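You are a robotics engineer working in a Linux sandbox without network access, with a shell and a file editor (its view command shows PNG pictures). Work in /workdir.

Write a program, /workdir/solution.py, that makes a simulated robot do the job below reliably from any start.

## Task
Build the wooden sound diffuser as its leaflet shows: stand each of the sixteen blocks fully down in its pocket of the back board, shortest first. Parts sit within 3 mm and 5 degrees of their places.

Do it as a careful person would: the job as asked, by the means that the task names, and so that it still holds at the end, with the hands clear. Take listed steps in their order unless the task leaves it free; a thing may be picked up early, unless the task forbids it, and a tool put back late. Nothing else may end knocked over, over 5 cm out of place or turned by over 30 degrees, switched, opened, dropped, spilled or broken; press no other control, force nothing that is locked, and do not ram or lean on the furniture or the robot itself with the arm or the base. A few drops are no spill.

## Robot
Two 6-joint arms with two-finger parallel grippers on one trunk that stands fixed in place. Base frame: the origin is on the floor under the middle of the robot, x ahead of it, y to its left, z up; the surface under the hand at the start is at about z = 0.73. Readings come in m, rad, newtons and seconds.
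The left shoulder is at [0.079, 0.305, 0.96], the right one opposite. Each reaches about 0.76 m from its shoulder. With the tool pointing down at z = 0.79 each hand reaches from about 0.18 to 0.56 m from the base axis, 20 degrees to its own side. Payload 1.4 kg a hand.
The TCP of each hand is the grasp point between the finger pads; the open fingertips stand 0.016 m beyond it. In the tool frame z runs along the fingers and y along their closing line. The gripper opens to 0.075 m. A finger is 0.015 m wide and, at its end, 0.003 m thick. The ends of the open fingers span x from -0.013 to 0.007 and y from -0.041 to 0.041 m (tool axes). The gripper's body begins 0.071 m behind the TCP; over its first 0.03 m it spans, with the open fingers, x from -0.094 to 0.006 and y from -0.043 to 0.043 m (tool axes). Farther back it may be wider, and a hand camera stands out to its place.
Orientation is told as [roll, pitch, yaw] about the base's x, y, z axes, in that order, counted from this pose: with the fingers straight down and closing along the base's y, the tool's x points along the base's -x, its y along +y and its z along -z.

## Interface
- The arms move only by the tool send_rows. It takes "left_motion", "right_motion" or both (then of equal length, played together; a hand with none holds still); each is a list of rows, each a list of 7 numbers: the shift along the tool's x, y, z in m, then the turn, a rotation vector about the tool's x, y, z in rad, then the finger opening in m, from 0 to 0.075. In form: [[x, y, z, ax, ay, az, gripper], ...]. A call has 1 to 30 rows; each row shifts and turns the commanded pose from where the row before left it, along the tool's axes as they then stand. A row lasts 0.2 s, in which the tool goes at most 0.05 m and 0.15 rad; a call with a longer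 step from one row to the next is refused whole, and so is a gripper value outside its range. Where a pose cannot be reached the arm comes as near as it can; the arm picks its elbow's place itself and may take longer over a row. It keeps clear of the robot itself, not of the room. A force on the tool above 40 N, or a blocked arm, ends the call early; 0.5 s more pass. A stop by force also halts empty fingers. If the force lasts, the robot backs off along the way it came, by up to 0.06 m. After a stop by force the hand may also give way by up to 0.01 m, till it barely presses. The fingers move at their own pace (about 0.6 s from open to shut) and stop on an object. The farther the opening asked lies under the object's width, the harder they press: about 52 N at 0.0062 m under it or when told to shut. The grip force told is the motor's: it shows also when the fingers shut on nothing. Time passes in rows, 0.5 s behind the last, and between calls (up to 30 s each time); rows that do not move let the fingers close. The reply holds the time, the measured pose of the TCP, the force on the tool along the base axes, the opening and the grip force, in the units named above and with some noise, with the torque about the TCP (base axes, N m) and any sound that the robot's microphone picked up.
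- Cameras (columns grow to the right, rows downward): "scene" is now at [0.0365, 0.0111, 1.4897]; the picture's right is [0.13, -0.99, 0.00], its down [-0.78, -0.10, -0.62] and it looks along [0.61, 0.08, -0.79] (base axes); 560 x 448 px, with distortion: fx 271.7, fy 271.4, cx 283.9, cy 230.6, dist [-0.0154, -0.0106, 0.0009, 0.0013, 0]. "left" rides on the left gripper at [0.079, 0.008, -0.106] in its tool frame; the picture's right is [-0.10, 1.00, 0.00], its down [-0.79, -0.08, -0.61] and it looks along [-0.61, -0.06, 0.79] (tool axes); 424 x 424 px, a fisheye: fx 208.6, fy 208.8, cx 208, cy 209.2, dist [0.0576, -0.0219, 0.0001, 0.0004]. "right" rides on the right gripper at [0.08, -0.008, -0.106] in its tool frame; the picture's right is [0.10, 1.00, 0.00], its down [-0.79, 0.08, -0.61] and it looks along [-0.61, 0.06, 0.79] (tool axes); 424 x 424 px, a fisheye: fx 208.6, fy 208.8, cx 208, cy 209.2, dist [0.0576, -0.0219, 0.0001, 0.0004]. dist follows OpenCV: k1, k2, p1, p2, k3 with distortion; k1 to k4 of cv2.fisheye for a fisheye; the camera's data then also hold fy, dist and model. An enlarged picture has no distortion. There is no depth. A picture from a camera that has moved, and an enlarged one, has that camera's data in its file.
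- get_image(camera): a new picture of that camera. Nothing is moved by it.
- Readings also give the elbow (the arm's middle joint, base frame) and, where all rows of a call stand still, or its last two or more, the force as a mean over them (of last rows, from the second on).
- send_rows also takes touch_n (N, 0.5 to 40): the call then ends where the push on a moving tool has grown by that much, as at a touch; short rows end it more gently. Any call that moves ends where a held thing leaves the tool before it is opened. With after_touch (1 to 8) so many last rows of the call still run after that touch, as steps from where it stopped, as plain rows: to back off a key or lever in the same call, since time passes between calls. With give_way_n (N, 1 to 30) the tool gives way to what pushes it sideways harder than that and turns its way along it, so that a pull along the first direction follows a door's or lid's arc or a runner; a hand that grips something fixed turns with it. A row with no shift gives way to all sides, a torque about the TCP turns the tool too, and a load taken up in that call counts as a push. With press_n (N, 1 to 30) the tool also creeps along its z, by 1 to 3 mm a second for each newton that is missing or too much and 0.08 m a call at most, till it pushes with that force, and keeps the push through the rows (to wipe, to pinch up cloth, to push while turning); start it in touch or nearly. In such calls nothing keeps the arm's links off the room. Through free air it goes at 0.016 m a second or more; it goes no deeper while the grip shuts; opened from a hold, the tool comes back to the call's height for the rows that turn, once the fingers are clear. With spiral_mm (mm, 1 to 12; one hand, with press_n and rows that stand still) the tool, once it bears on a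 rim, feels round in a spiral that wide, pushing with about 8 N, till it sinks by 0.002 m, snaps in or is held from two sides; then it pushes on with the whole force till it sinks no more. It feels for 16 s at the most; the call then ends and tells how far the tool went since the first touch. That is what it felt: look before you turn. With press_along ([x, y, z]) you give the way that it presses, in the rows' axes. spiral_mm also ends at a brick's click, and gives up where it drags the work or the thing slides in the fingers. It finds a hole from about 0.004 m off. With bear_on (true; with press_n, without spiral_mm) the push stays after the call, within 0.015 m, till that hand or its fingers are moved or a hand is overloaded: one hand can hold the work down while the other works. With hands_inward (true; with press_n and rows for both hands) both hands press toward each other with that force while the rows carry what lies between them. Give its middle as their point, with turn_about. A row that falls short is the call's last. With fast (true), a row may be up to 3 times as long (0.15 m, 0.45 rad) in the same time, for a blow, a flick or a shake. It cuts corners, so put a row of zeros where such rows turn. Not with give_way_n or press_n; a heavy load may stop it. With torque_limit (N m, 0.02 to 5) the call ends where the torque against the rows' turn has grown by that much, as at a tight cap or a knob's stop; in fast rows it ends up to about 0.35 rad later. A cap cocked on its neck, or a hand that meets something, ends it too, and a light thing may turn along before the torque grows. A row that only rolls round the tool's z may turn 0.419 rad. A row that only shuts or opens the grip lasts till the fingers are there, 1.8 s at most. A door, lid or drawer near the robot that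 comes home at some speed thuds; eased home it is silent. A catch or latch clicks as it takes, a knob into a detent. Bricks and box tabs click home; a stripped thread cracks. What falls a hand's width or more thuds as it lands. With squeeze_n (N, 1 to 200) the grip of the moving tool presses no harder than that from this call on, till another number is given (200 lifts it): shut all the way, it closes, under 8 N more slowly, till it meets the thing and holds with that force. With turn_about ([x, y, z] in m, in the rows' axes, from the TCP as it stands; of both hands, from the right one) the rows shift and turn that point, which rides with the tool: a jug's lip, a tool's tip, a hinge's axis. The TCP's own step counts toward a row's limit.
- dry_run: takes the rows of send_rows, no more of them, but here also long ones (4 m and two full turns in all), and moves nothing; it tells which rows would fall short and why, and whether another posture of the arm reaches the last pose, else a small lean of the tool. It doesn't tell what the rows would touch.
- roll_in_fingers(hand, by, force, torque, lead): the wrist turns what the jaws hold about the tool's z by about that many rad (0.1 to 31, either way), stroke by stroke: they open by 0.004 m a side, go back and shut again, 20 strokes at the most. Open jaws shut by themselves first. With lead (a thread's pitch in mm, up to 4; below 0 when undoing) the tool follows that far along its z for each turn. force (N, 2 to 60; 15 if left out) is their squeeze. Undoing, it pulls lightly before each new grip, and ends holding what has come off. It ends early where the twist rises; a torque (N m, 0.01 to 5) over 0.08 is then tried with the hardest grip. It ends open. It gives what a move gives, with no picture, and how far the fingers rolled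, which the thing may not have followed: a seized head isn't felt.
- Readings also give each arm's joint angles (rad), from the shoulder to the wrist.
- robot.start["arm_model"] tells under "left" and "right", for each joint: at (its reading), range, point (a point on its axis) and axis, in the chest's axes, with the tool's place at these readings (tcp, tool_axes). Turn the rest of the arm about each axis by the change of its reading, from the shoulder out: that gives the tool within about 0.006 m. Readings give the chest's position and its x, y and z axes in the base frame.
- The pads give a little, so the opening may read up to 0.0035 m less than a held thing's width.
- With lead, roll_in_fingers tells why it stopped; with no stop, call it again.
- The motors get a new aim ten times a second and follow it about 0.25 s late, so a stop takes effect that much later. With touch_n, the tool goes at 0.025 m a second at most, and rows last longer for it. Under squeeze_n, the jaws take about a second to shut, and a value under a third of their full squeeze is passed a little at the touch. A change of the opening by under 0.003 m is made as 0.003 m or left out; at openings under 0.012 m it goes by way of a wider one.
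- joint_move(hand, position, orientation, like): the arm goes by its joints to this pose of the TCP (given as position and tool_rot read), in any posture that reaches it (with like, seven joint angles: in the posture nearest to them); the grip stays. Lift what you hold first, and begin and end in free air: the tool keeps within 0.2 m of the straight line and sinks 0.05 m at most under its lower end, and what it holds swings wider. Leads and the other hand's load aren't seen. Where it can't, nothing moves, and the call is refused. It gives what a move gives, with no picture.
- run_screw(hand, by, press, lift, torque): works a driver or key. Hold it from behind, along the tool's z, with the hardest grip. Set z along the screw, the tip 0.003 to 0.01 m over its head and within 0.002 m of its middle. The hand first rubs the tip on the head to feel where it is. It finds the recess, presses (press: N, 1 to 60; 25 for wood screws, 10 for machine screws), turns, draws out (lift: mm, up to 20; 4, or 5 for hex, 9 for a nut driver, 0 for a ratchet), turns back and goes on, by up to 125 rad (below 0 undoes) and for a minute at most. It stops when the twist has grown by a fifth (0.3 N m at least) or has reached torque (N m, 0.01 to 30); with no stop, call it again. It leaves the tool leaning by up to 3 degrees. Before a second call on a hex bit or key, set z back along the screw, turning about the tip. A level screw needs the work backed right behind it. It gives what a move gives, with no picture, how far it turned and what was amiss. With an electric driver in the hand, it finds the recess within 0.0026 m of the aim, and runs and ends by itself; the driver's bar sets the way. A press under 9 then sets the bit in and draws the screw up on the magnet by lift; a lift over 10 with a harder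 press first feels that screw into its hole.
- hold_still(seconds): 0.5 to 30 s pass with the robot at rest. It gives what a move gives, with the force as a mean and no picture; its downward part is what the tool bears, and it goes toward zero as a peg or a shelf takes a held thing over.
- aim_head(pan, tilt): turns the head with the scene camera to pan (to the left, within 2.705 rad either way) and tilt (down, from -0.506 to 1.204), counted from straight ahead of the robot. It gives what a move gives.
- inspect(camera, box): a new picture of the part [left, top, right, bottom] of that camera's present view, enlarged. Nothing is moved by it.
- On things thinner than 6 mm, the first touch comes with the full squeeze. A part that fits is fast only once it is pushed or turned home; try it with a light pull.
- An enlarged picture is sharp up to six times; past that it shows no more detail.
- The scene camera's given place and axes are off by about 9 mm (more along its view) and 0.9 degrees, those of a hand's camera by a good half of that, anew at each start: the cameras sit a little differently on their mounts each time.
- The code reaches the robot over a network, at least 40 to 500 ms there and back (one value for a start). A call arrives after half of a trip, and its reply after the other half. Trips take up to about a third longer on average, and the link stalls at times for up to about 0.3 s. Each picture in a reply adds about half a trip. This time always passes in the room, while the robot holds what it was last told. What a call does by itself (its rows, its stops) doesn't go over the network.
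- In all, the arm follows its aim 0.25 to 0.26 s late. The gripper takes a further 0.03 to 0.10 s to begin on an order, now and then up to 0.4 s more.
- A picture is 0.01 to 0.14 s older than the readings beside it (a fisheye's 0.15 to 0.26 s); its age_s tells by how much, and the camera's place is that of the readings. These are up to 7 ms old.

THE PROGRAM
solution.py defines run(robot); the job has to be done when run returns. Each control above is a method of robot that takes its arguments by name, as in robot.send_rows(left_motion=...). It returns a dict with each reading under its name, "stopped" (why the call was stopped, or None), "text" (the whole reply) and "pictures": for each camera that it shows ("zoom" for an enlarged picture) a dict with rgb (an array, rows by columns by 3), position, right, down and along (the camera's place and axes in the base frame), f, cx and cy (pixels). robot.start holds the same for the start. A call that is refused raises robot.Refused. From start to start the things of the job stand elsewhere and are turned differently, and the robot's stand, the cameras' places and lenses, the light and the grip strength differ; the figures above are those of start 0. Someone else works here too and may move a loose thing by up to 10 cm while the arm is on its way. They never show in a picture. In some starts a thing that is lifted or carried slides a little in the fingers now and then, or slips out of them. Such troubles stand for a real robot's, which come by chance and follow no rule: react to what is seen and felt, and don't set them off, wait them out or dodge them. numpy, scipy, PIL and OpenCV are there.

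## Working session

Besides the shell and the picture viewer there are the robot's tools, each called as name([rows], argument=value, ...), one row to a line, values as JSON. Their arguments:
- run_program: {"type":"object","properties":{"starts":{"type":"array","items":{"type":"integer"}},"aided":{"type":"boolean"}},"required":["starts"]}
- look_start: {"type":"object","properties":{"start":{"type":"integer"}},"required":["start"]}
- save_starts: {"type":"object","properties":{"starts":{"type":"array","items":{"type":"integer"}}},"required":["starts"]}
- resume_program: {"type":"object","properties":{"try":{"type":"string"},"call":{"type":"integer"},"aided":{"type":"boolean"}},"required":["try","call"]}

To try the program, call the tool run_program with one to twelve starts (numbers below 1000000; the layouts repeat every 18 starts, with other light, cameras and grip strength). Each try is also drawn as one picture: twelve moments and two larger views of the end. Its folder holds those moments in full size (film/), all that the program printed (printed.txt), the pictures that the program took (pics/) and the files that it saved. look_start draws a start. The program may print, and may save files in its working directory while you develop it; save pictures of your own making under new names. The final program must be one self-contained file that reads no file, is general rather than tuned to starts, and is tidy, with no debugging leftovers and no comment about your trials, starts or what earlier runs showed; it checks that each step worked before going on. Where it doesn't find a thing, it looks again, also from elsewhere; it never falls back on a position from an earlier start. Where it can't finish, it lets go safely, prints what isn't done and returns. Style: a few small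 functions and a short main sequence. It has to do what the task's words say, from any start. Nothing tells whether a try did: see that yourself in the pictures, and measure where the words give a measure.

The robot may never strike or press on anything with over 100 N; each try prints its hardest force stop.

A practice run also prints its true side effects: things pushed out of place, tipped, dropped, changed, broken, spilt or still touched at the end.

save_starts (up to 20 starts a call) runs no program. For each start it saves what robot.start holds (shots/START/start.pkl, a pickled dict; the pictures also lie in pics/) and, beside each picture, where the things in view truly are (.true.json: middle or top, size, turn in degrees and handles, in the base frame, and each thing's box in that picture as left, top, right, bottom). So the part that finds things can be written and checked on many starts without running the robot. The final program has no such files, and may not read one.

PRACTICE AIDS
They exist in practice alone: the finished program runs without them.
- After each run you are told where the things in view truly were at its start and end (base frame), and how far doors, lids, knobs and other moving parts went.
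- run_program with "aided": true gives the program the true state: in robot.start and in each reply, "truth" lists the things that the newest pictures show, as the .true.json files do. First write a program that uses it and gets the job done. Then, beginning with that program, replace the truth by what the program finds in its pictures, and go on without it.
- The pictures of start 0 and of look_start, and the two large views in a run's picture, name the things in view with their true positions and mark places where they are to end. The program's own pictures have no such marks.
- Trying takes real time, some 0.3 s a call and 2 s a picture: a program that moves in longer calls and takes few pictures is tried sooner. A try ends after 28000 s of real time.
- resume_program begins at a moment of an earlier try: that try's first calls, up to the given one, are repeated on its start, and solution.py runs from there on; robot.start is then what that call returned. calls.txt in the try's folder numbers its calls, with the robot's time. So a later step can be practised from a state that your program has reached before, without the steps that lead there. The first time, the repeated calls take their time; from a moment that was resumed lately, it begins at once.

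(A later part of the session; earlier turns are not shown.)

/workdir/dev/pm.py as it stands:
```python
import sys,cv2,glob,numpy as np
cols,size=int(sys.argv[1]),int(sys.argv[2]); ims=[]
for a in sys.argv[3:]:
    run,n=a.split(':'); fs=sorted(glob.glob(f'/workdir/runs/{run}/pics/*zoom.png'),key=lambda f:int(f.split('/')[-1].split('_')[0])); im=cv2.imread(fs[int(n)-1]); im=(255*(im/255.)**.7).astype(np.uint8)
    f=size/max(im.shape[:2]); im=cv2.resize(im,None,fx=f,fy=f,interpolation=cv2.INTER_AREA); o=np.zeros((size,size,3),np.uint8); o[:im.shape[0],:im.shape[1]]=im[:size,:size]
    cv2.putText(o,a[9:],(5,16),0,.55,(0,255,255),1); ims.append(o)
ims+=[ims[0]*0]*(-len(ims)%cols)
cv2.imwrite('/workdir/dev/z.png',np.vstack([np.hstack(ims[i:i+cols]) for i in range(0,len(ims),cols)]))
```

run_program(starts=[413,431,449,467,400,411,402,405,408,414,415,416])

```text
start 413: the program ran to its end; ended at 905 s after 532 calls; force stops 0; side effects: none; picture: runs/035_start413/film.png
truly, at the start (base frame, m): pale diffuser block middle [0.409, -0.206, 0.745], turned -84.0 degrees; pale diffuser block middle [0.329, 0.153, 0.745], turned -179.0 degrees; pale diffuser block middle [0.199, 0.214, 0.745], turned 0.0 degrees; pale diffuser block middle [0.49, -0.33, 0.745], turned 74.0 degrees; orange diffuser block middle [0.483, 0.036, 0.755], turned -155.0 degrees; orange diffuser block middle [0.255, -0.32, 0.755], turned 63.0 degrees; orange diffuser block middle [0.491, -0.26, 0.755], turned -137.0 degrees; orange diffuser block middle [0.493, 0.143, 0.755], turned 96.0 degrees; teal diffuser block middle [0.397, 0.13, 0.765], turned -98.0 degrees; teal diffuser block middle [0.356, -0.294, 0.765], turned 34.0 degrees; teal diffuser block middle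 [0.26, -0.235, 0.765], turned -5.0 degrees; teal diffuser block middle [0.456, 0.204, 0.765], turned -7.0 degrees; dark diffuser block middle [0.338, -0.215, 0.775], turned -96.0 degrees; dark diffuser block middle [0.483, -0.091, 0.775], turned 120.0 degrees; dark diffuser block middle [0.259, 0.134, 0.775], turned 170.0 degrees; dark diffuser block middle [0.483, -0.163, 0.775], turned -65.0 degrees
truly, at the end (base frame, m): pale diffuser block middle [0.388, -0.114, 0.76], turned -90.0 degrees; pale diffuser block middle [0.343, 0.02, 0.76], turned 90.0 degrees; pale diffuser block middle [0.298, -0.024, 0.76], turned 90.0 degrees; pale diffuser block middle [0.253, -0.069, 0.76], turned 90.0 degrees; orange diffuser block middle [0.388, -0.024, 0.77], turned -180.0 degrees; orange diffuser block middle [0.253, 0.021, 0.77], turned 90.0 degrees; orange diffuser block middle [0.343, -0.114, 0.77], turned -90.0 degrees; orange diffuser block middle [0.297, -0.069, 0.77], turned 90.0 degrees; teal diffuser block middle [0.253, -0.114, 0.78], turned -180.0 degrees; teal diffuser block middle [0.343, -0.024, 0.78], turned 90.0 degrees; teal diffuser block middle [0.388, -0.069, 0.78], turned 90.0 degrees; teal diffuser block middle [0.297, 0.02, 0.78], turned 90.0 degrees; dark diffuser block middle [0.343, -0.069, 0.79], turned -90.0 degrees; dark diffuser block middle [0.387, 0.02, 0.79], turned 90.0 degrees; dark diffuser block middle [0.253, -0.025, 0.79], turned 90.0 degrees; dark diffuser block middle [0.298, -0.114, 0.79], turned 0.0 degrees
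All sixteen blocks are in their pockets.

start 431: the program ran to its end; ended at 905 s after 557 calls; force stops 0; side effects: none; picture: runs/035_start431/film.png
truly, at the start (base frame, m): pale diffuser block middle [0.409, -0.206, 0.745], turned -84.0 degrees; pale diffuser block middle [0.329, 0.153, 0.745], turned -179.0 degrees; pale diffuser block middle [0.199, 0.214, 0.745], turned 0.0 degrees; pale diffuser block middle [0.49, -0.33, 0.745], turned 74.0 degrees; orange diffuser block middle [0.483, 0.036, 0.755], turned -155.0 degrees; orange diffuser block middle [0.255, -0.32, 0.755], turned 63.0 degrees; orange diffuser block middle [0.491, -0.26, 0.755], turned -137.0 degrees; orange diffuser block middle [0.493, 0.143, 0.755], turned 96.0 degrees; teal diffuser block middle [0.397, 0.13, 0.765], turned -98.0 degrees; teal diffuser block middle [0.356, -0.294, 0.765], turned 34.0 degrees; teal diffuser block middle [0.26, -0.235, 0.765], turned -5.0 degrees; teal diffuser block middle [0.456, 0.204, 0.765], turned -7.0 degrees; dark diffuser block middle [0.338, -0.215, 0.775], turned -96.0 degrees; dark diffuser block middle [0.483, -0.091, 0.775], turned 120.0 degrees; dark diffuser block middle [0.259, 0.134, 0.775], turned 170.0 degrees; dark diffuser block middle [0.483, -0.163, 0.775], turned -65.0 degrees
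truly, at the end (base frame, m): pale diffuser block middle [0.253, -0.069, 0.76], turned 0.0 degrees; pale diffuser block middle [0.342, 0.02, 0.76], turned 90.0 degrees; pale diffuser block middle [0.298, -0.024, 0.76], turned 0.0 degrees; pale diffuser block middle [0.387, -0.114, 0.76], turned 180.0 degrees; orange diffuser block middle [0.387, -0.024, 0.77], turned -180.0 degrees; orange diffuser block middle [0.253, 0.021, 0.77], turned 90.0 degrees; orange diffuser block middle [0.343, -0.114, 0.77], turned -90.0 degrees; orange diffuser block middle [0.298, -0.069, 0.77], turned 90.0 degrees; teal diffuser block middle [0.298, 0.02, 0.78], turned -90.0 degrees; teal diffuser block middle [0.388, -0.07, 0.78], turned -180.0 degrees; teal diffuser block middle [0.343, -0.025, 0.78], turned -90.0 degrees; teal diffuser block middle [0.253, -0.114, 0.78], turned -90.0 degrees; dark diffuser block middle [0.343, -0.069, 0.79], turned -90.0 degrees; dark diffuser block middle [0.387, 0.021, 0.79], turned 90.0 degrees; dark diffuser block middle [0.253, -0.025, 0.79], turned 91.0 degrees; dark diffuser block middle [0.298, -0.114, 0.79], turned 0.0 degrees
All sixteen blocks are in their pockets.

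start 449: the program ran to its end; ended at 872 s after 537 calls; force stops 0; side effects: none; picture: runs/035_start449/film.png
truly, at the start (base frame, m): pale diffuser block middle [0.409, -0.206, 0.745], turned -84.0 degrees; pale diffuser block middle [0.329, 0.153, 0.745], turned -179.0 degrees; pale diffuser block middle [0.199, 0.214, 0.745], turned 0.0 degrees; pale diffuser block middle [0.49, -0.33, 0.745], turned 74.0 degrees; orange diffuser block middle [0.483, 0.036, 0.755], turned -155.0 degrees; orange diffuser block middle [0.255, -0.32, 0.755], turned 63.0 degrees; orange diffuser block middle [0.491, -0.26, 0.755], turned -137.0 degrees; orange diffuser block middle [0.493, 0.143, 0.755], turned 96.0 degrees; teal diffuser block middle [0.397, 0.13, 0.765], turned -98.0 degrees; teal diffuser block middle [0.356, -0.294, 0.765], turned 34.0 degrees; teal diffuser block middle [0.26, -0.235, 0.765], turned -5.0 degrees; teal diffuser block middle [0.456, 0.204, 0.765], turned -7.0 degrees; dark diffuser block middle [0.338, -0.215, 0.775], turned -96.0 degrees; dark diffuser block middle [0.483, -0.091, 0.775], turned 120.0 degrees; dark diffuser block middle [0.259, 0.134, 0.775], turned 170.0 degrees; dark diffuser block middle [0.483, -0.163, 0.775], turned -65.0 degrees
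truly, at the end (base frame, m): pale diffuser block middle [0.387, -0.114, 0.76], turned -90.0 degrees; pale diffuser block middle [0.342, 0.02, 0.76], turned 90.0 degrees; pale diffuser block middle [0.298, -0.024, 0.76], turned 0.0 degrees; pale diffuser block middle [0.253, -0.069, 0.76], turned 89.0 degrees; orange diffuser block middle [0.387, -0.025, 0.77], turned 179.0 degrees; orange diffuser block middle [0.253, 0.02, 0.77], turned 90.0 degrees; orange diffuser block middle [0.342, -0.114, 0.77], turned -90.0 degrees; orange diffuser block middle [0.298, -0.07, 0.77], turned 89.0 degrees; teal diffuser block middle [0.253, -0.114, 0.78], turned 180.0 degrees; teal diffuser block middle [0.343, -0.024, 0.78], turned -180.0 degrees; teal diffuser block middle [0.387, -0.069, 0.78], turned 90.0 degrees; teal diffuser block middle [0.298, 0.02, 0.78], turned 0.0 degrees; dark diffuser block middle [0.343, -0.07, 0.79], turned 0.0 degrees; dark diffuser block middle [0.387, 0.02, 0.79], turned 90.0 degrees; dark diffuser block middle [0.253, -0.025, 0.79], turned 90.0 degrees; dark diffuser block middle [0.298, -0.114, 0.79], turned 0.0 degrees
All sixteen blocks are in their pockets.

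start 467: the program ran to its end; ended at 1030 s after 551 calls; force stops 1, the hardest at 40 N; side effects: none; picture: runs/035_start467/film.png
truly, at the start (base frame, m): pale diffuser block middle [0.409, -0.206, 0.745], turned -84.0 degrees; pale diffuser block middle [0.329, 0.153, 0.745], turned -179.0 degrees; pale diffuser block middle [0.199, 0.214, 0.745], turned 0.0 degrees; pale diffuser block middle [0.49, -0.33, 0.745], turned 74.0 degrees; orange diffuser block middle [0.483, 0.036, 0.755], turned -155.0 degrees; orange diffuser block middle [0.255, -0.32, 0.755], turned 63.0 degrees; orange diffuser block middle [0.491, -0.26, 0.755], turned -137.0 degrees; orange diffuser block middle [0.493, 0.143, 0.755], turned 96.0 degrees; teal diffuser block middle [0.397, 0.13, 0.765], turned -98.0 degrees; teal diffuser block middle [0.356, -0.294, 0.765], turned 34.0 degrees; teal diffuser block middle [0.26, -0.235, 0.765], turned -5.0 degrees; teal diffuser block middle [0.456, 0.204, 0.765], turned -7.0 degrees; dark diffuser block middle [0.338, -0.215, 0.775], turned -96.0 degrees; dark diffuser block middle [0.483, -0.091, 0.775], turned 120.0 degrees; dark diffuser block middle [0.259, 0.134, 0.775], turned 170.0 degrees; dark diffuser block middle [0.483, -0.163, 0.775], turned -65.0 degrees
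truly, at the end (base frame, m): pale diffuser block middle [0.387, -0.114, 0.76], turned -90.0 degrees; pale diffuser block middle [0.343, 0.02, 0.76], turned 90.0 degrees; pale diffuser block middle [0.298, -0.025, 0.76], turned -89.0 degrees; pale diffuser block middle [0.253, -0.07, 0.76], turned 90.0 degrees; orange diffuser block middle [0.387, -0.024, 0.77], turned 179.0 degrees; orange diffuser block middle [0.253, 0.02, 0.77], turned 91.0 degrees; orange diffuser block middle [0.343, -0.114, 0.77], turned -90.0 degrees; orange diffuser block middle [0.298, -0.069, 0.77], turned 90.0 degrees; teal diffuser block middle [0.298, 0.02, 0.78], turned -90.0 degrees; teal diffuser block middle [0.342, -0.024, 0.78], turned 90.0 degrees; teal diffuser block middle [0.388, -0.069, 0.78], turned 90.0 degrees; teal diffuser block middle [0.253, -0.114, 0.78], turned -90.0 degrees; dark diffuser block middle [0.343, -0.069, 0.79], turned -90.0 degrees; dark diffuser block middle [0.388, 0.021, 0.79], turned 90.0 degrees; dark diffuser block middle [0.253, -0.025, 0.79], turned 90.0 degrees; dark diffuser block middle [0.298, -0.114, 0.79], turned 0.0 degrees
Trying anew: stopped in row 2 (right hand): the force on the tool passed its limit at 40 N (the readings are from after the stop); the commanded pose is now the measured one.
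All sixteen blocks are in their pockets.

start 400: the program ran to its end; ended at 1266 s after 634 calls; force stops 0; side effects: none; picture: runs/035_start400/film.png
truly, at the start (base frame, m): pale diffuser block middle [0.344, -0.193, 0.745], turned -12.0 degrees; pale diffuser block middle [0.474, 0.177, 0.745], turned 137.0 degrees; pale diffuser block middle [0.315, 0.114, 0.745], turned -38.0 degrees; pale diffuser block middle [0.476, -0.212, 0.745], turned -31.0 degrees; orange diffuser block middle [0.383, 0.12, 0.755], turned -91.0 degrees; orange diffuser block middle [0.182, -0.228, 0.755], turned -156.0 degrees; orange diffuser block middle [0.184, -0.373, 0.755], turned 0.0 degrees; orange diffuser block middle [0.488, 0.01, 0.755], turned -90.0 degrees; teal diffuser block middle [0.477, -0.085, 0.765], turned 156.0 degrees; teal diffuser block middle [0.504, -0.301, 0.765], turned 82.0 degrees; teal diffuser block middle [0.253, -0.207, 0.765], turned -138.0 degrees; teal diffuser block middle [0.477, 0.094, 0.765], turned 132.0 degrees; dark diffuser block middle [0.248, -0.331, 0.775], turned 111.0 degrees; dark diffuser block middle [0.387, 0.185, 0.775], turned -88.0 degrees; dark diffuser block middle [0.234, 0.143, 0.775], turned -19.0 degrees; dark diffuser block middle [0.411, -0.265, 0.775], turned -179.0 degrees
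truly, at the end (base frame, m): pale diffuser block middle [0.387, -0.114, 0.76], turned -90.0 degrees; pale diffuser block middle [0.253, -0.07, 0.76], turned 0.0 degrees; pale diffuser block middle [0.342, 0.02, 0.76], turned -91.0 degrees; pale diffuser block middle [0.298, -0.024, 0.76], turned 0.0 degrees; orange diffuser block middle [0.387, -0.025, 0.77], turned -90.0 degrees; orange diffuser block middle [0.343, -0.114, 0.77], turned -90.0 degrees; orange diffuser block middle [0.298, -0.07, 0.77], turned -1.0 degrees; orange diffuser block middle [0.253, 0.02, 0.77], turned -90.0 degrees; teal diffuser block middle [0.343, -0.025, 0.78], turned 90.0 degrees; teal diffuser block middle [0.387, -0.069, 0.78], turned 90.0 degrees; teal diffuser block middle [0.253, -0.114, 0.78], turned 90.0 degrees; teal diffuser block middle [0.297, 0.02, 0.78], turned 180.0 degrees; dark diffuser block middle [0.297, -0.114, 0.79], turned -180.0 degrees; dark diffuser block middle [0.387, 0.02, 0.79], turned -90.0 degrees; dark diffuser block middle [0.253, -0.025, 0.79], turned -90.0 degrees; dark diffuser block middle [0.342, -0.07, 0.79], turned 180.0 degrees
Trying anew: stopped in row 7 (right hand): the held thing left the tool; the commanded pose is now the measured one.
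All sixteen blocks are in their pockets.

start 411: the program ran to its end; ended at 989 s after 540 calls; force stops 0; side effects: none; picture: runs/035_start411/film.png
truly, at the start (base frame, m): pale diffuser block middle [0.352, -0.144, 0.745], turned -82.0 degrees; pale diffuser block middle [0.359, 0.25, 0.745], turned -34.0 degrees; pale diffuser block middle [0.284, 0.226, 0.745], turned 117.0 degrees; pale diffuser block middle [0.233, -0.171, 0.745], turned 3.0 degrees; orange diffuser block middle [0.49, 0.244, 0.755], turned 33.0 degrees; orange diffuser block middle [0.386, -0.233, 0.755], turned 136.0 degrees; orange diffuser block middle [0.189, -0.258, 0.755], turned -10.0 degrees; orange diffuser block middle [0.473, 0.004, 0.755], turned 140.0 degrees; teal diffuser block middle [0.412, 0.169, 0.765], turned -30.0 degrees; teal diffuser block middle [0.491, -0.108, 0.765], turned 155.0 degrees; teal diffuser block middle [0.29, -0.227, 0.765], turned 87.0 degrees; teal diffuser block middle [0.491, 0.125, 0.765], turned 155.0 degrees; dark diffuser block middle [0.479, -0.189, 0.775], turned 49.0 degrees; dark diffuser block middle [0.333, 0.156, 0.775], turned 133.0 degrees; dark diffuser block middle [0.197, 0.182, 0.775], turned -25.0 degrees; dark diffuser block middle [0.482, -0.277, 0.775], turned 142.0 degrees
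truly, at the end (base frame, m): pale diffuser block middle [0.253, -0.019, 0.76], turned -90.0 degrees; pale diffuser block middle [0.298, 0.025, 0.76], turned -90.0 degrees; pale diffuser block middle [0.387, -0.064, 0.76], turned 90.0 degrees; pale diffuser block middle [0.343, 0.07, 0.76], turned 0.0 degrees; orange diffuser block middle [0.342, -0.065, 0.77], turned 90.0 degrees; orange diffuser block middle [0.253, 0.071, 0.77], turned -90.0 degrees; orange diffuser block middle [0.298, -0.019, 0.77], turned 91.0 degrees; orange diffuser block middle [0.387, 0.025, 0.77], turned -180.0 degrees; teal diffuser block middle [0.253, -0.064, 0.78], turned -90.0 degrees; teal diffuser block middle [0.343, 0.026, 0.78], turned 90.0 degrees; teal diffuser block middle [0.388, -0.02, 0.78], turned 90.0 degrees; teal diffuser block middle [0.298, 0.07, 0.78], turned 180.0 degrees; dark diffuser block middle [0.297, -0.064, 0.79], turned 0.0 degrees; dark diffuser block middle [0.387, 0.07, 0.79], turned 180.0 degrees; dark diffuser block middle [0.343, -0.02, 0.79], turned 0.0 degrees; dark diffuser block middle [0.253, 0.026, 0.79], turned -90.0 degrees
All sixteen blocks are in their pockets.

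start 402: the program ran to its end; ended at 859 s after 546 calls; force stops 0; side effects: none; picture: runs/035_start402/film.png
truly, at the start (base frame, m): pale diffuser block middle [0.45, -0.273, 0.745], turned -147.0 degrees; pale diffuser block middle [0.469, 0.2, 0.745], turned -80.0 degrees; pale diffuser block middle [0.283, 0.119, 0.745], turned 66.0 degrees; pale diffuser block middle [0.372, -0.305, 0.745], turned -65.0 degrees; orange diffuser block middle [0.307, 0.186, 0.755], turned 5.0 degrees; orange diffuser block middle [0.358, -0.208, 0.755], turned -90.0 degrees; orange diffuser block middle [0.241, -0.206, 0.755], turned 5.0 degrees; orange diffuser block middle [0.5, 0.12, 0.755], turned -126.0 degrees; teal diffuser block middle [0.537, 0.203, 0.765], turned 98.0 degrees; teal diffuser block middle [0.226, -0.295, 0.765], turned -60.0 degrees; teal diffuser block middle [0.297, -0.276, 0.765], turned 112.0 degrees; teal diffuser block middle [0.52, 0.002, 0.765], turned 22.0 degrees; dark diffuser block middle [0.465, -0.193, 0.775], turned 111.0 degrees; dark diffuser block middle [0.378, 0.193, 0.775], turned 26.0 degrees; dark diffuser block middle [0.428, 0.129, 0.775], turned 171.0 degrees; dark diffuser block middle [0.529, -0.274, 0.775], turned 56.0 degrees
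truly, at the end (base frame, m): pale diffuser block middle [0.303, -0.068, 0.76], turned -90.0 degrees; pale diffuser block middle [0.438, -0.114, 0.76], turned -90.0 degrees; pale diffuser block middle [0.348, -0.024, 0.76], turned 90.0 degrees; pale diffuser block middle [0.393, 0.021, 0.76], turned -90.0 degrees; orange diffuser block middle [0.348, -0.069, 0.77], turned -91.0 degrees; orange diffuser block middle [0.304, 0.021, 0.77], turned -90.0 degrees; orange diffuser block middle [0.393, -0.113, 0.77], turned 90.0 degrees; orange diffuser block middle [0.438, -0.025, 0.77], turned -90.0 degrees; teal diffuser block middle [0.303, -0.114, 0.78], turned 0.0 degrees; teal diffuser block middle [0.393, -0.024, 0.78], turned -1.0 degrees; teal diffuser block middle [0.438, -0.069, 0.78], turned 180.0 degrees; teal diffuser block middle [0.348, 0.021, 0.78], turned -1.0 degrees; dark diffuser block middle [0.348, -0.113, 0.79], turned 91.0 degrees; dark diffuser block middle [0.438, 0.02, 0.79], turned 0.0 degrees; dark diffuser block middle [0.304, -0.024, 0.79], turned 90.0 degrees; dark diffuser block middle [0.393, -0.069, 0.79], turned 90.0 degrees
Trying anew: it found no way there; nothing moved.
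Trying anew: it found no way there; nothing moved.
All sixteen blocks are in their pockets.

start 405: the program ran to its end; ended at 893 s after 546 calls; force stops 0; side effects: none; picture: runs/035_start405/film.png
truly, at the start (base frame, m): pale diffuser block middle [0.629, -0.182, 0.745], turned 57.0 degrees; pale diffuser block middle [0.425, 0.113, 0.745], turned -79.0 degrees; pale diffuser block middle [0.336, 0.185, 0.745], turned 86.0 degrees; pale diffuser block middle [0.638, -0.107, 0.745], turned 40.0 degrees; orange diffuser block middle [0.318, 0.121, 0.755], turned 52.0 degrees; orange diffuser block middle [0.481, -0.291, 0.755], turned 84.0 degrees; orange diffuser block middle [0.542, -0.217, 0.755], turned -128.0 degrees; orange diffuser block middle [0.614, -0.021, 0.755], turned 3.0 degrees; teal diffuser block middle [0.487, 0.112, 0.765], turned -99.0 degrees; teal diffuser block middle [0.399, -0.216, 0.765], turned -173.0 degrees; teal diffuser block middle [0.4, -0.287, 0.765], turned -49.0 degrees; teal diffuser block middle [0.618, 0.071, 0.765], turned -172.0 degrees; dark diffuser block middle [0.466, -0.204, 0.775], turned -102.0 degrees; dark diffuser block middle [0.535, 0.202, 0.775], turned 13.0 degrees; dark diffuser block middle [0.405, 0.193, 0.775], turned 100.0 degrees; dark diffuser block middle [0.612, -0.305, 0.775], turned 87.0 degrees
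truly, at the end (base frame, m): pale diffuser block middle [0.537, -0.114, 0.76], turned 91.0 degrees; pale diffuser block middle [0.448, -0.025, 0.76], turned -90.0 degrees; pale diffuser block middle [0.403, -0.07, 0.76], turned 90.0 degrees; pale diffuser block middle [0.492, 0.02, 0.76], turned 0.0 degrees; orange diffuser block middle [0.403, 0.02, 0.77], turned 90.0 degrees; orange diffuser block middle [0.493, -0.114, 0.77], turned 90.0 degrees; orange diffuser block middle [0.448, -0.069, 0.77], turned -90.0 degrees; orange diffuser block middle [0.538, -0.025, 0.77], turned 0.0 degrees; teal diffuser block middle [0.448, 0.02, 0.78], turned 0.0 degrees; teal diffuser block middle [0.493, -0.025, 0.78], turned -180.0 degrees; teal diffuser block middle [0.538, -0.069, 0.78], turned 0.0 degrees; teal diffuser block middle [0.403, -0.114, 0.78], turned 90.0 degrees; dark diffuser block middle [0.448, -0.114, 0.79], turned -90.0 degrees; dark diffuser block middle [0.538, 0.02, 0.79], turned 0.0 degrees; dark diffuser block middle [0.403, -0.025, 0.79], turned 0.0 degrees; dark diffuser block middle [0.493, -0.069, 0.79], turned 90.0 degrees
All sixteen blocks are in their pockets.

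start 408: the program ran to its end; ended at 1134 s after 708 calls; force stops 0; side effects: none; picture: runs/035_start408/film.png
truly, at the start (base frame, m): pale diffuser block middle [0.382, -0.229, 0.745], turned 117.0 degrees; pale diffuser block middle [0.371, 0.2, 0.745], turned -89.0 degrees; pale diffuser block middle [0.243, 0.207, 0.745], turned 42.0 degrees; pale diffuser block middle [0.535, -0.147, 0.745], turned 142.0 degrees; orange diffuser block middle [0.498, 0.121, 0.755], turned -72.0 degrees; orange diffuser block middle [0.249, -0.312, 0.755], turned 46.0 degrees; orange diffuser block middle [0.521, -0.32, 0.755], turned 95.0 degrees; orange diffuser block middle [0.536, 0.02, 0.755], turned 65.0 degrees; teal diffuser block middle [0.518, 0.206, 0.765], turned 30.0 degrees; teal diffuser block middle [0.256, -0.215, 0.765], turned 102.0 degrees; teal diffuser block middle [0.399, -0.33, 0.765], turned -108.0 degrees; teal diffuser block middle [0.387, 0.139, 0.765], turned 92.0 degrees; dark diffuser block middle [0.494, -0.252, 0.775], turned -173.0 degrees; dark diffuser block middle [0.324, 0.123, 0.775], turned -103.0 degrees; dark diffuser block middle [0.228, 0.13, 0.775], turned -91.0 degrees; dark diffuser block middle [0.544, -0.052, 0.775], turned -82.0 degrees
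truly, at the end (base frame, m): pale diffuser block middle [0.348, -0.025, 0.76], turned 0.0 degrees; pale diffuser block middle [0.303, -0.07, 0.76], turned 90.0 degrees; pale diffuser block middle [0.393, 0.02, 0.76], turned 0.0 degrees; pale diffuser block middle [0.438, -0.114, 0.76], turned 90.0 degrees; orange diffuser block middle [0.348, -0.069, 0.77], turned 90.0 degrees; orange diffuser block middle [0.393, -0.114, 0.77], turned 90.0 degrees; orange diffuser block middle [0.303, 0.02, 0.77], turned -90.0 degrees; orange diffuser block middle [0.437, -0.024, 0.77], turned 0.0 degrees; teal diffuser block middle [0.348, 0.02, 0.78], turned 0.0 degrees; teal diffuser block middle [0.393, -0.025, 0.78], turned -1.0 degrees; teal diffuser block middle [0.438, -0.07, 0.78], turned -90.0 degrees; teal diffuser block middle [0.303, -0.114, 0.78], turned 0.0 degrees; dark diffuser block middle [0.393, -0.069, 0.79], turned 180.0 degrees; dark diffuser block middle [0.437, 0.02, 0.79], turned -90.0 degrees; dark diffuser block middle [0.303, -0.025, 0.79], turned -180.0 degrees; dark diffuser block middle [0.348, -0.114, 0.79], turned -90.0 degrees
Trying anew: stopped in row 9 (left hand): the held thing left the tool; the commanded pose is now the measured one.
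All sixteen blocks are in their pockets.

start 414: the program ran to its end; ended at 3371 s after 2390 calls; force stops 0; side effects: none; picture: runs/035_start414/film.png
truly, at the start (base frame, m): pale diffuser block middle [0.551, -0.213, 0.745], turned 97.0 degrees; pale diffuser block middle [0.586, -0.146, 0.745], turned -133.0 degrees; pale diffuser block middle [0.306, 0.13, 0.745], turned -100.0 degrees; pale diffuser block middle [0.592, -0.324, 0.745], turned 144.0 degrees; orange diffuser block middle [0.592, 0.196, 0.755], turned 45.0 degrees; orange diffuser block middle [0.454, -0.336, 0.755], turned 69.0 degrees; orange diffuser block middle [0.293, -0.2, 0.755], turned 63.0 degrees; orange diffuser block middle [0.327, 0.224, 0.755], turned -82.0 degrees; teal diffuser block middle [0.488, 0.133, 0.765], turned -56.0 degrees; teal diffuser block middle [0.46, -0.266, 0.765], turned -25.0 degrees; teal diffuser block middle [0.319, -0.296, 0.765], turned 146.0 degrees; teal diffuser block middle [0.494, 0.214, 0.765], turned 100.0 degrees; dark diffuser block middle [0.376, -0.213, 0.775], turned -95.0 degrees; dark diffuser block middle [0.562, 0.122, 0.775], turned -144.0 degrees; dark diffuser block middle [0.378, 0.118, 0.775], turned 22.0 degrees; dark diffuser block middle [0.574, 0.005, 0.775], turned -111.0 degrees
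truly, at the end (base frame, m): pale diffuser block middle [0.551, -0.213, 0.745], turned 97.0 degrees; pale diffuser block middle [0.586, -0.146, 0.745], turned -133.0 degrees; pale diffuser block middle [0.442, 0.02, 0.76], turned -90.0 degrees; pale diffuser block middle [0.592, -0.324, 0.745], turned 144.0 degrees; orange diffuser block middle [0.592, 0.196, 0.755], turned 45.0 degrees; orange diffuser block middle [0.454, -0.336, 0.755], turned 69.0 degrees; orange diffuser block middle [0.293, -0.2, 0.755], turned 63.0 degrees; orange diffuser block middle [0.327, 0.224, 0.755], turned -82.0 degrees; teal diffuser block middle [0.427, 0.149, 0.765], turned -53.0 degrees; teal diffuser block middle [0.46, -0.266, 0.765], turned -25.0 degrees; teal diffuser block middle [0.319, -0.296, 0.765], turned 146.0 degrees; teal diffuser block middle [0.494, 0.214, 0.765], turned 100.0 degrees; dark diffuser block middle [0.376, -0.213, 0.775], turned -95.0 degrees; dark diffuser block middle [0.562, 0.122, 0.775], turned -144.0 degrees; dark diffuser block middle [0.378, 0.118, 0.775], turned 22.0 degrees; dark diffuser block middle [0.574, 0.005, 0.775], turned -111.0 degrees
Trying anew: the fingers do not hold the block.
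Trying anew: the fingers do not hold the block.
Trying anew: the fingers do not hold the block.
Trying anew: the fingers do not hold the block.
Trying anew: the fingers do not hold the block.
Trying anew: the fingers do not hold the block.
Trying anew: the fingers do not hold the block.
Trying anew: the fingers do not hold the block.
Trying anew: the block is no longer where it was.
Trying anew: the fingers do not hold the block.
Not done: pockets still empty: pale 3, orange 4, teal 4, dark 4

start 415: the program ran to its end; ended at 963 s after 610 calls; force stops 0; side effects: none; picture: runs/035_start415/film.png
truly, at the start (base frame, m): pale diffuser block middle [0.568, -0.334, 0.745], turned 166.0 degrees; pale diffuser block middle [0.431, 0.109, 0.745], turned -92.0 degrees; pale diffuser block middle [0.412, 0.19, 0.745], turned 89.0 degrees; pale diffuser block middle [0.594, -0.21, 0.745], turned -98.0 degrees; orange diffuser block middle [0.592, 0.147, 0.755], turned -146.0 degrees; orange diffuser block middle [0.304, -0.29, 0.755], turned -137.0 degrees; orange diffuser block middle [0.519, -0.205, 0.755], turned 3.0 degrees; orange diffuser block middle [0.588, 0.033, 0.755], turned -59.0 degrees; teal diffuser block middle [0.456, -0.235, 0.765], turned -161.0 degrees; teal diffuser block middle [0.379, -0.21, 0.765], turned 20.0 degrees; teal diffuser block middle [0.293, -0.212, 0.765], turned -73.0 degrees; teal diffuser block middle [0.302, 0.122, 0.765], turned 1.0 degrees; dark diffuser block middle [0.422, -0.32, 0.775], turned 14.0 degrees; dark diffuser block middle [0.362, 0.126, 0.775], turned 78.0 degrees; dark diffuser block middle [0.493, 0.133, 0.775], turned 8.0 degrees; dark diffuser block middle [0.567, -0.086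, 0.775], turned -100.0 degrees
truly, at the end (base frame, m): pale diffuser block middle [0.443, 0.02, 0.76], turned 180.0 degrees; pale diffuser block middle [0.353, -0.069, 0.76], turned 180.0 degrees; pale diffuser block middle [0.398, -0.025, 0.76], turned -90.0 degrees; pale diffuser block middle [0.488, -0.114, 0.76], turned -90.0 degrees; orange diffuser block middle [0.353, 0.02, 0.77], turned 90.0 degrees; orange diffuser block middle [0.443, -0.114, 0.77], turned -90.0 degrees; orange diffuser block middle [0.398, -0.069, 0.77], turned 90.0 degrees; orange diffuser block middle [0.488, -0.025, 0.77], turned -90.0 degrees; teal diffuser block middle [0.443, -0.025, 0.78], turned -179.0 degrees; teal diffuser block middle [0.487, -0.07, 0.78], turned 1.0 degrees; teal diffuser block middle [0.398, 0.02, 0.78], turned 0.0 degrees; teal diffuser block middle [0.353, -0.114, 0.78], turned 0.0 degrees; dark diffuser block middle [0.443, -0.069, 0.79], turned 0.0 degrees; dark diffuser block middle [0.353, -0.025, 0.79], turned 0.0 degrees; dark diffuser block middle [0.487, 0.02, 0.79], turned 0.0 degrees; dark diffuser block middle [0.398, -0.114, 0.79], turned 0.0 degrees
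Trying anew: the block turns between the fingers.
All sixteen blocks are in their pockets.

start 416: the program ran to its end; ended at 850 s after 545 calls; force stops 0; side effects: none; picture: runs/035_start416/film.png
truly, at the start (base frame, m): pale diffuser block middle [0.576, -0.211, 0.745], turned 51.0 degrees; pale diffuser block middle [0.398, 0.113, 0.745], turned 101.0 degrees; pale diffuser block middle [0.587, 0.103, 0.745], turned -160.0 degrees; pale diffuser block middle [0.59, -0.318, 0.745], turned -164.0 degrees; orange diffuser block middle [0.476, 0.185, 0.755], turned -71.0 degrees; orange diffuser block middle [0.462, -0.213, 0.755], turned 164.0 degrees; orange diffuser block middle [0.326, -0.32, 0.755], turned 143.0 degrees; orange diffuser block middle [0.373, 0.205, 0.755], turned 32.0 degrees; teal diffuser block middle [0.581, 0.0, 0.765], turned 51.0 degrees; teal diffuser block middle [0.378, -0.228, 0.765], turned 175.0 degrees; teal diffuser block middle [0.298, -0.247, 0.765], turned -53.0 degrees; teal diffuser block middle [0.503, 0.112, 0.765], turned 3.0 degrees; dark diffuser block middle [0.429, -0.311, 0.775], turned -15.0 degrees; dark diffuser block middle [0.275, 0.12, 0.775], turned -173.0 degrees; dark diffuser block middle [0.266, 0.194, 0.775], turned 179.0 degrees; dark diffuser block middle [0.585, -0.085, 0.775], turned -91.0 degrees
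truly, at the end (base frame, m): pale diffuser block middle [0.488, -0.114, 0.76], turned 0.0 degrees; pale diffuser block middle [0.398, -0.025, 0.76], turned 90.0 degrees; pale diffuser block middle [0.353, -0.07, 0.76], turned 90.0 degrees; pale diffuser block middle [0.443, 0.02, 0.76], turned -90.0 degrees; orange diffuser block middle [0.487, -0.025, 0.77], turned 0.0 degrees; orange diffuser block middle [0.397, -0.07, 0.77], turned -90.0 degrees; orange diffuser block middle [0.443, -0.114, 0.77], turned 180.0 degrees; orange diffuser block middle [0.353, 0.021, 0.77], turned 0.0 degrees; teal diffuser block middle [0.353, -0.115, 0.78], turned 0.0 degrees; teal diffuser block middle [0.488, -0.069, 0.78], turned -90.0 degrees; teal diffuser block middle [0.442, -0.025, 0.78], turned 90.0 degrees; teal diffuser block middle [0.398, 0.02, 0.78], turned 0.0 degrees; dark diffuser block middle [0.443, -0.069, 0.79], turned 0.0 degrees; dark diffuser block middle [0.398, -0.114, 0.79], turned 90.0 degrees; dark diffuser block middle [0.487, 0.02, 0.79], turned -89.0 degrees; dark diffuser block middle [0.353, -0.025, 0.79], turned 0.0 degrees
All sixteen blocks are in their pockets.
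```

```bash
cd /workdir; dev/lg 035_start414 "^.*look \|trim\|travel" | head -70
```

```text
5 p2 board [419.14 -47.8 753.36 -0.39 0.12 0.01] [416.67 -47.49 758. 0. 0. 0.01] [0.76 0.78 0.83]
5 p3 plate [3.77 -0. 0. 0. 0. -0.02] [420.42 -47.68 758. 0. 0. -0.01]
5 p7 discovered 16 [np.int64(3), np.int64(1), np.int64(2), np.int64(0), np.int64(0), np.int64(2), np.int64(3), np.int64(1), np.int64(2), np.int64(0), np.int64(1), np.int64(3), np.int64(1), np.int64(3), np.int64(0), np.int64(2)]
17 p8 calibrate left 1.0 [6.21 0.13 -7.16 -0.02 0. 0.01] [-6.13 6.41 2.26 0.18 0.69 0.87]
23 p9 RESET [0.1 -0.1 0. 0. -0. 0.]
27 p10 calibrate right 0.8 [-9.76 -2.28 14.17 0.01 0.01 -0.01] [2.01 6.11 5.22 0.46 -1.99 1.16]
33 p11 RESET [0.2 0.2 0.5 0. 0.1 -0.1]
33 p13 review []
50 p19 RESET [-0. 0. 0.1 -0. -0. -0.]
67 p25 RESET [-0. -0.2 0. -0. -0. -0.2]
67 p25 survey 0 16 {} 
67 p25 MOVE pale right 9 0.9 [0.55 -0.21 0.74] lean 10 [0.4 -0.03]
80 p27 margin 0.016 at grasp [-0.6 -1.2 -2.8 0.3 -0. -0.3]
82 p27 gap 0.0
82 p27 LOST pale [0.55 -0.21 0.74]
82 p27 MISHAP the fingers do not hold the block
94 p27 RESET [0.1 0. 0. 0. 0.1 0.1]
94 p29 review []
94 p29 fits scene [(0.68, False), (0.87, True)]
94 p29 FOUND pale [0.55 -0.21 0.74] [-0. 0. 1.]
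115 p35 RESET [0.2 0.2 -0. -0. -0. -0.]
133 p41 RESET [0. 0. 0.1 -0. 0. 0.]
133 p41 survey 0 16 {} 
133 p41 MOVE pale right 9 0.9 [0.55 -0.21 0.74] lean 10 [0.4 -0.03]
145 p43 margin 0.016 at grasp [-2.3 1.1 -2.4 -0.2 0.1 0.2]
147 p43 gap 0.0
147 p43 LOST pale [0.55 -0.21 0.74]
147 p43 MISHAP the fingers do not hold the block
157 p43 RESET [0. 0. 0. -0. -0. -0.1]
157 p45 review []
157 p45 fits scene [(0.71, False), (0.9, True)]
157 p45 FOUND pale [0.55 -0.21 0.74] [-0. -0. 1.]
178 p51 RESET [-0. 0. 0.1 -0. 0. -0.]
196 p57 RESET [0. 0. 0. -0. 0. 0.]
196 p57 survey 0 16 {} 
196 p57 MOVE pale right 9 0.9 [0.31 0.13 0.74] lean 15 [0.4 -0.03]
201 p58 REPLANNED 1.0227304188146509
215 p60 margin 0.016 at grasp [-0.7 -0.2 -0.9 -0. 0.2 -0.1]
217 p60 gap 0.0
217 p60 LOST pale [0.31 0.13 0.74]
217 p60 MISHAP the fingers do not hold the block
230 p60 RESET [0.1 -0.1 -0. -0. -0. 0.]
230 p62 review []
230 p62 fits scene [(0.68, False), (0.68, False), (0.85, True)]
230 p62 FOUND pale [0.31 0.13 0.74] [-0. 0. 1.]
252 p68 RESET [1.3 0.1 0.5 0.1 0.2 -0.1]
269 p74 RESET [0.7 0.2 0.2 -0.1 0. 0.]
269 p74 survey 0 16 {} 
269 p74 MOVE pale right 3 1.0 [0.59 -0.33 0.74] lean 20 [0.49 -0.12]
279 p76 margin 0.016 at grasp [-0.6 -0.5 -1. 0.2 0.1 -0.3]
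280 p76 gap 0.0
280 p76 LOST pale [0.59 -0.33 0.74]
280 p76 MISHAP the fingers do not hold the block
291 p76 RESET [0.4 0.1 0.3 0. 0.1 0.1]
291 p78 review []
291 p79 fits scene [(0.46, False), (0.5, False), (0.68, False), (0.79, True)]
300 p81 stances [(0.28, np.True_), (0.38, np.True_), (0.36, np.False_)]
300 p81 SECOND [0.59 -0.33 0.74] [0. -0. 1.] 0.79 -> 0.38 1.00 moved 19 False
304 p90 fits right [(0.55, False), (0.58, False), (0.62, False), (0.62, False), (0.64, False), (0.65, False)]
315 p90 RESET [-0. -0. -0. -0. -0. 0.]
319 p99 fits left [(0.41, False), (0.42, False), (0.44, False), (0.47, False), (0.52, False), (0.52, False)]
333 p99 RESET [-0.1 -0. -0.1 0. 0. -0.]
337 p108 fits right [(0.36, False), (0.37, False), (0.47, False), (0.47, False), (0.69, False), (0.69, True)]
350 p110 stances [(0.35, np.True_), (0.42, np.True_), (0.36, np.False_)]
350 p110 SECOND [0.59 -0.33 0.74] [0. -0. 1.] 0.69 -> 0.42 0.88 moved 9 False
355 p110 RESET [-0.1 0.2 -0.1 -0. -0.1 0.]
358 p119 fits left [(0.47, False), (0.47, False), (0.5, False), (0.53, False), (0.55, False), (0.55, False)]
371 p119 RESET [0. -0.1 -0.1 -0. 0. 0.]
374 p128 fits right [(0.56, False), (0.59, False), (0.59, False), (0.71, False), (0.72, False), (0.72, True)]
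388 p128 RESET [-0.6 0. -0.3 0. 0. -0.]
```

View /workdir/runs/035_start414/film.png

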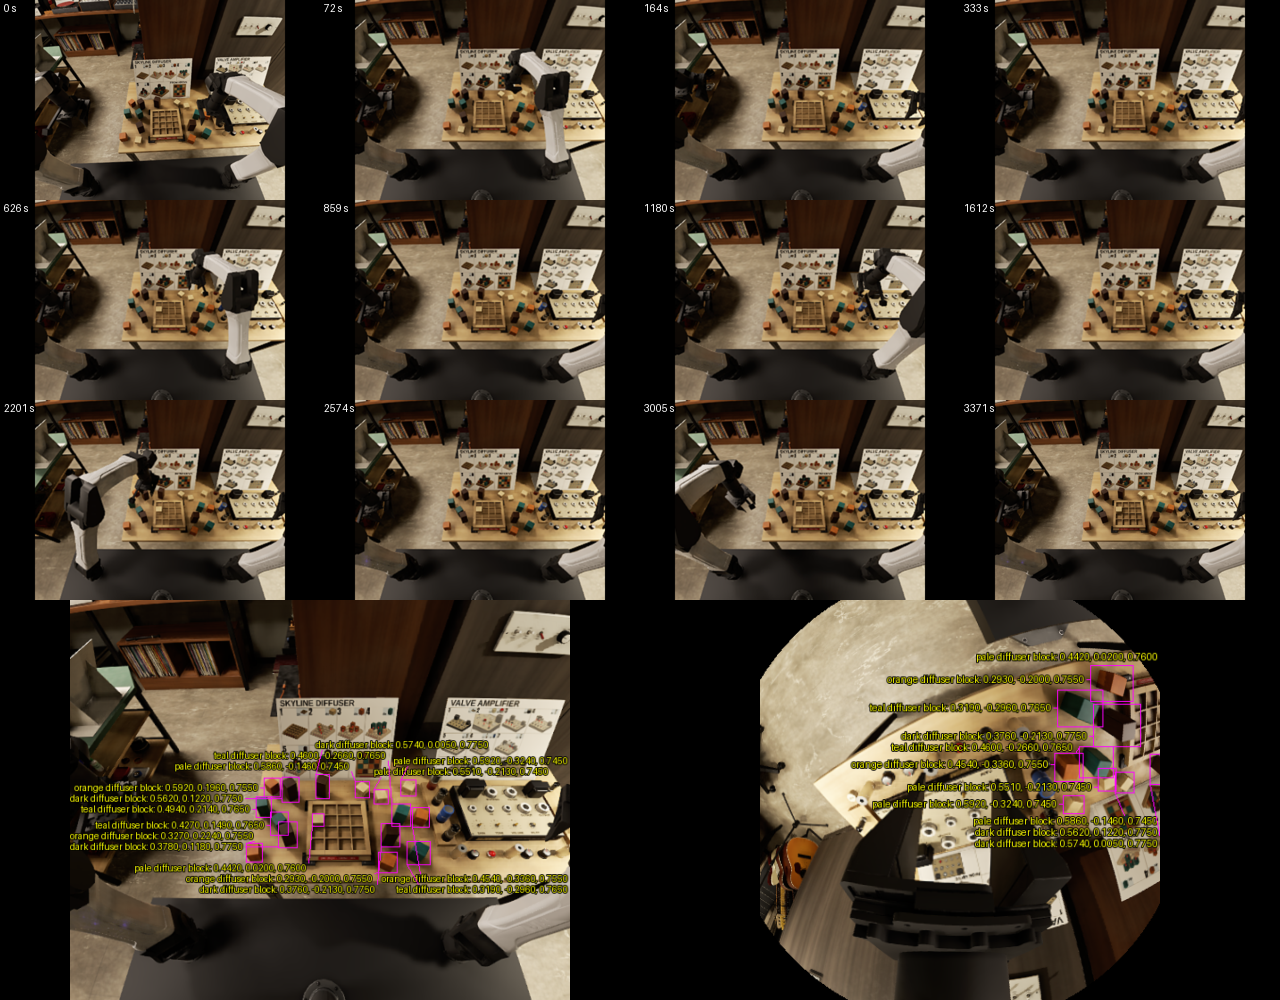

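```bash
cd /workdir; cat runs/0[23]*/dbg.txt | grep "calibrate" | sed 's/  */ /g; s/\[ /[/g; s/[][]/ /g' | awk '{print $4,$5,$6,$7,$8}' > /tmp/cal.txt; python - <<'EOF'
import numpy as np
R=[l.split() for l in open('/tmp/cal.txt')]
A=np.array([[float(x) for x in r[1:]] for r in R]); print(len(A))
print('scores',np.unique(A[:,0].round(2),return_counts=True))
print('mean',A[:,1:].mean(0).round(1),'sd',A[:,1:].std(0).round(1),'max',abs(A[:,1:]).max(0))
for r,a in zip(R,A):
    if a[0]<0.9 or abs(a[1:]).max()>11: print(r)
EOF
grep -l "calibrate.* 0\.[0-8]" runs/0[23]*/dbg.txt | tr '\n' ' '; cd dev; python pm.py 2 600 035_start414:8 035_start414:10
```

```text
210
scores (array([0.8 , 0.85, 0.88, 0.9 , 0.92, 0.95, 0.98, 1.  ]), array([ 1,  1,  6, 10, 22, 20, 58, 92]))
mean [-1.   0.2 -0.7] sd [4.5 3.1 4.9] max [11.57  8.97 16.26]
['right', '0.875', '1.87', '-1.85', '2.46']
['left', '1.0', '-4.81', '-0.59', '13.08']
['right', '0.975', '5.01', '-0.27', '-16.26']
['left', '1.0', '0.55', '3.84', '-12.4']
['right', '0.85', '0.26', '1.56', '-5.61']
['left', '0.875', '0.03', '-1.98', '-5.36']
['right', '0.875', '-0.24', '-2.38', '-0.98']
['left', '0.875', '0.14', '-1.97', '-5.58']
['right', '0.875', '-0.23', '-2.39', '-1.03']
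['right', '0.875', '-2.04', '2.72', '5.55']
['left', '0.975', '11.57', '1.83', '-10.16']
['right', '0.95', '6.52', '-4.66', '-13.19']
['right', '0.8', '-9.76', '-2.28', '14.17']
runs/020_start22/dbg.txt runs/020_start25/dbg.txt runs/020_start27/dbg.txt runs/020_start33/dbg.txt runs/021_start40/dbg.txt runs/021_start43/dbg.txt runs/021_start45/dbg.txt runs/021_start49/dbg.txt runs/022_start54/dbg.txt runs/022_start55/dbg.txt runs/022_start56/dbg.txt runs/022_start57/dbg.txt runs/022_start59/dbg.txt runs/022_start60/dbg.txt runs/022_start62/dbg.txt runs/022_start64/dbg.txt runs/022_start65/dbg.txt runs/022_start68/dbg.txt runs/022_start70/dbg.txt runs/022_start71/dbg.txt runs/023_start72/dbg.txt runs/023_start76/dbg.txt runs/023_start78/dbg.txt runs/023_start81/dbg.txt runs/023_start84/dbg.txt runs/023_start87/dbg.txt runs/024_start102/dbg.txt runs/024_start105/dbg.txt runs/024_start107/dbg.txt runs/024_start90/dbg.txt runs/024_start92/dbg.txt runs/024_start94/dbg.txt runs/024_start96/dbg.txt runs/024_start99/dbg.txt runs/025_start102/dbg.txt runs/025_start105/dbg.txt runs/025_start107/dbg.txt runs/025_start90/dbg.txt runs/025_start92/dbg.txt runs/025_start94/dbg.txt runs/025_start96/dbg.txt runs/025_start99/dbg.txt runs/027_start107/dbg.txt runs/027_start76/dbg.txt runs/027_start78/dbg.txt runs/027_start81/dbg.txt runs/027_start84/dbg.txt runs/027_start87/dbg.txt runs/028_start105/dbg.txt runs/028_start107/dbg.txt runs/028_start109/dbg.txt runs/028_start90/dbg.txt runs/028_start92/dbg.txt runs/028_start94/dbg.txt runs/028_start96/dbg.txt runs/028_start99/dbg.txt runs/031_start112/dbg.txt runs/031_start114/dbg.txt runs/031_start117/dbg.txt runs/031_start120/dbg.txt runs/031_start121/dbg.txt runs/031_start123/dbg.txt runs/031_start125/dbg.txt runs/031_start130/dbg.txt runs/031_start141/dbg.txt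 runs/031_start143/dbg.txt runs/031_start148/dbg.txt runs/031_start166/dbg.txt runs/032_start109/dbg.txt runs/032_start130/dbg.txt runs/032_start166/dbg.txt runs/032_start99/dbg.txt runs/033_start171/dbg.txt runs/033_start175/dbg.txt runs/033_start176/dbg.txt runs/033_start177/dbg.txt runs/033_start179/dbg.txt runs/033_start181/dbg.txt runs/033_start183/dbg.txt runs/033_start184/dbg.txt runs/033_start187/dbg.txt runs/033_start202/dbg.txt runs/033_start220/dbg.txt runs/033_start238/dbg.txt runs/034_start288/dbg.txt runs/034_start289/dbg.txt runs/034_start290/dbg.txt runs/034_start292/dbg.txt runs/034_start294/dbg.txt runs/034_start303/dbg.txt runs/034_start305/dbg.txt runs/034_start323/dbg.txt runs/034_start341/dbg.txt runs/035_start400/dbg.txt runs/035_start402/dbg.txt runs/035_start405/dbg.txt runs/035_start408/dbg.txt runs/035_start411/dbg.txt runs/035_start413/dbg.txt runs/035_start414/dbg.txt runs/035_start415/dbg.txt runs/035_start416/dbg.txt runs/035_start431/dbg.txt runs/035_start449/dbg.txt runs/035_start467/dbg.txt 
```

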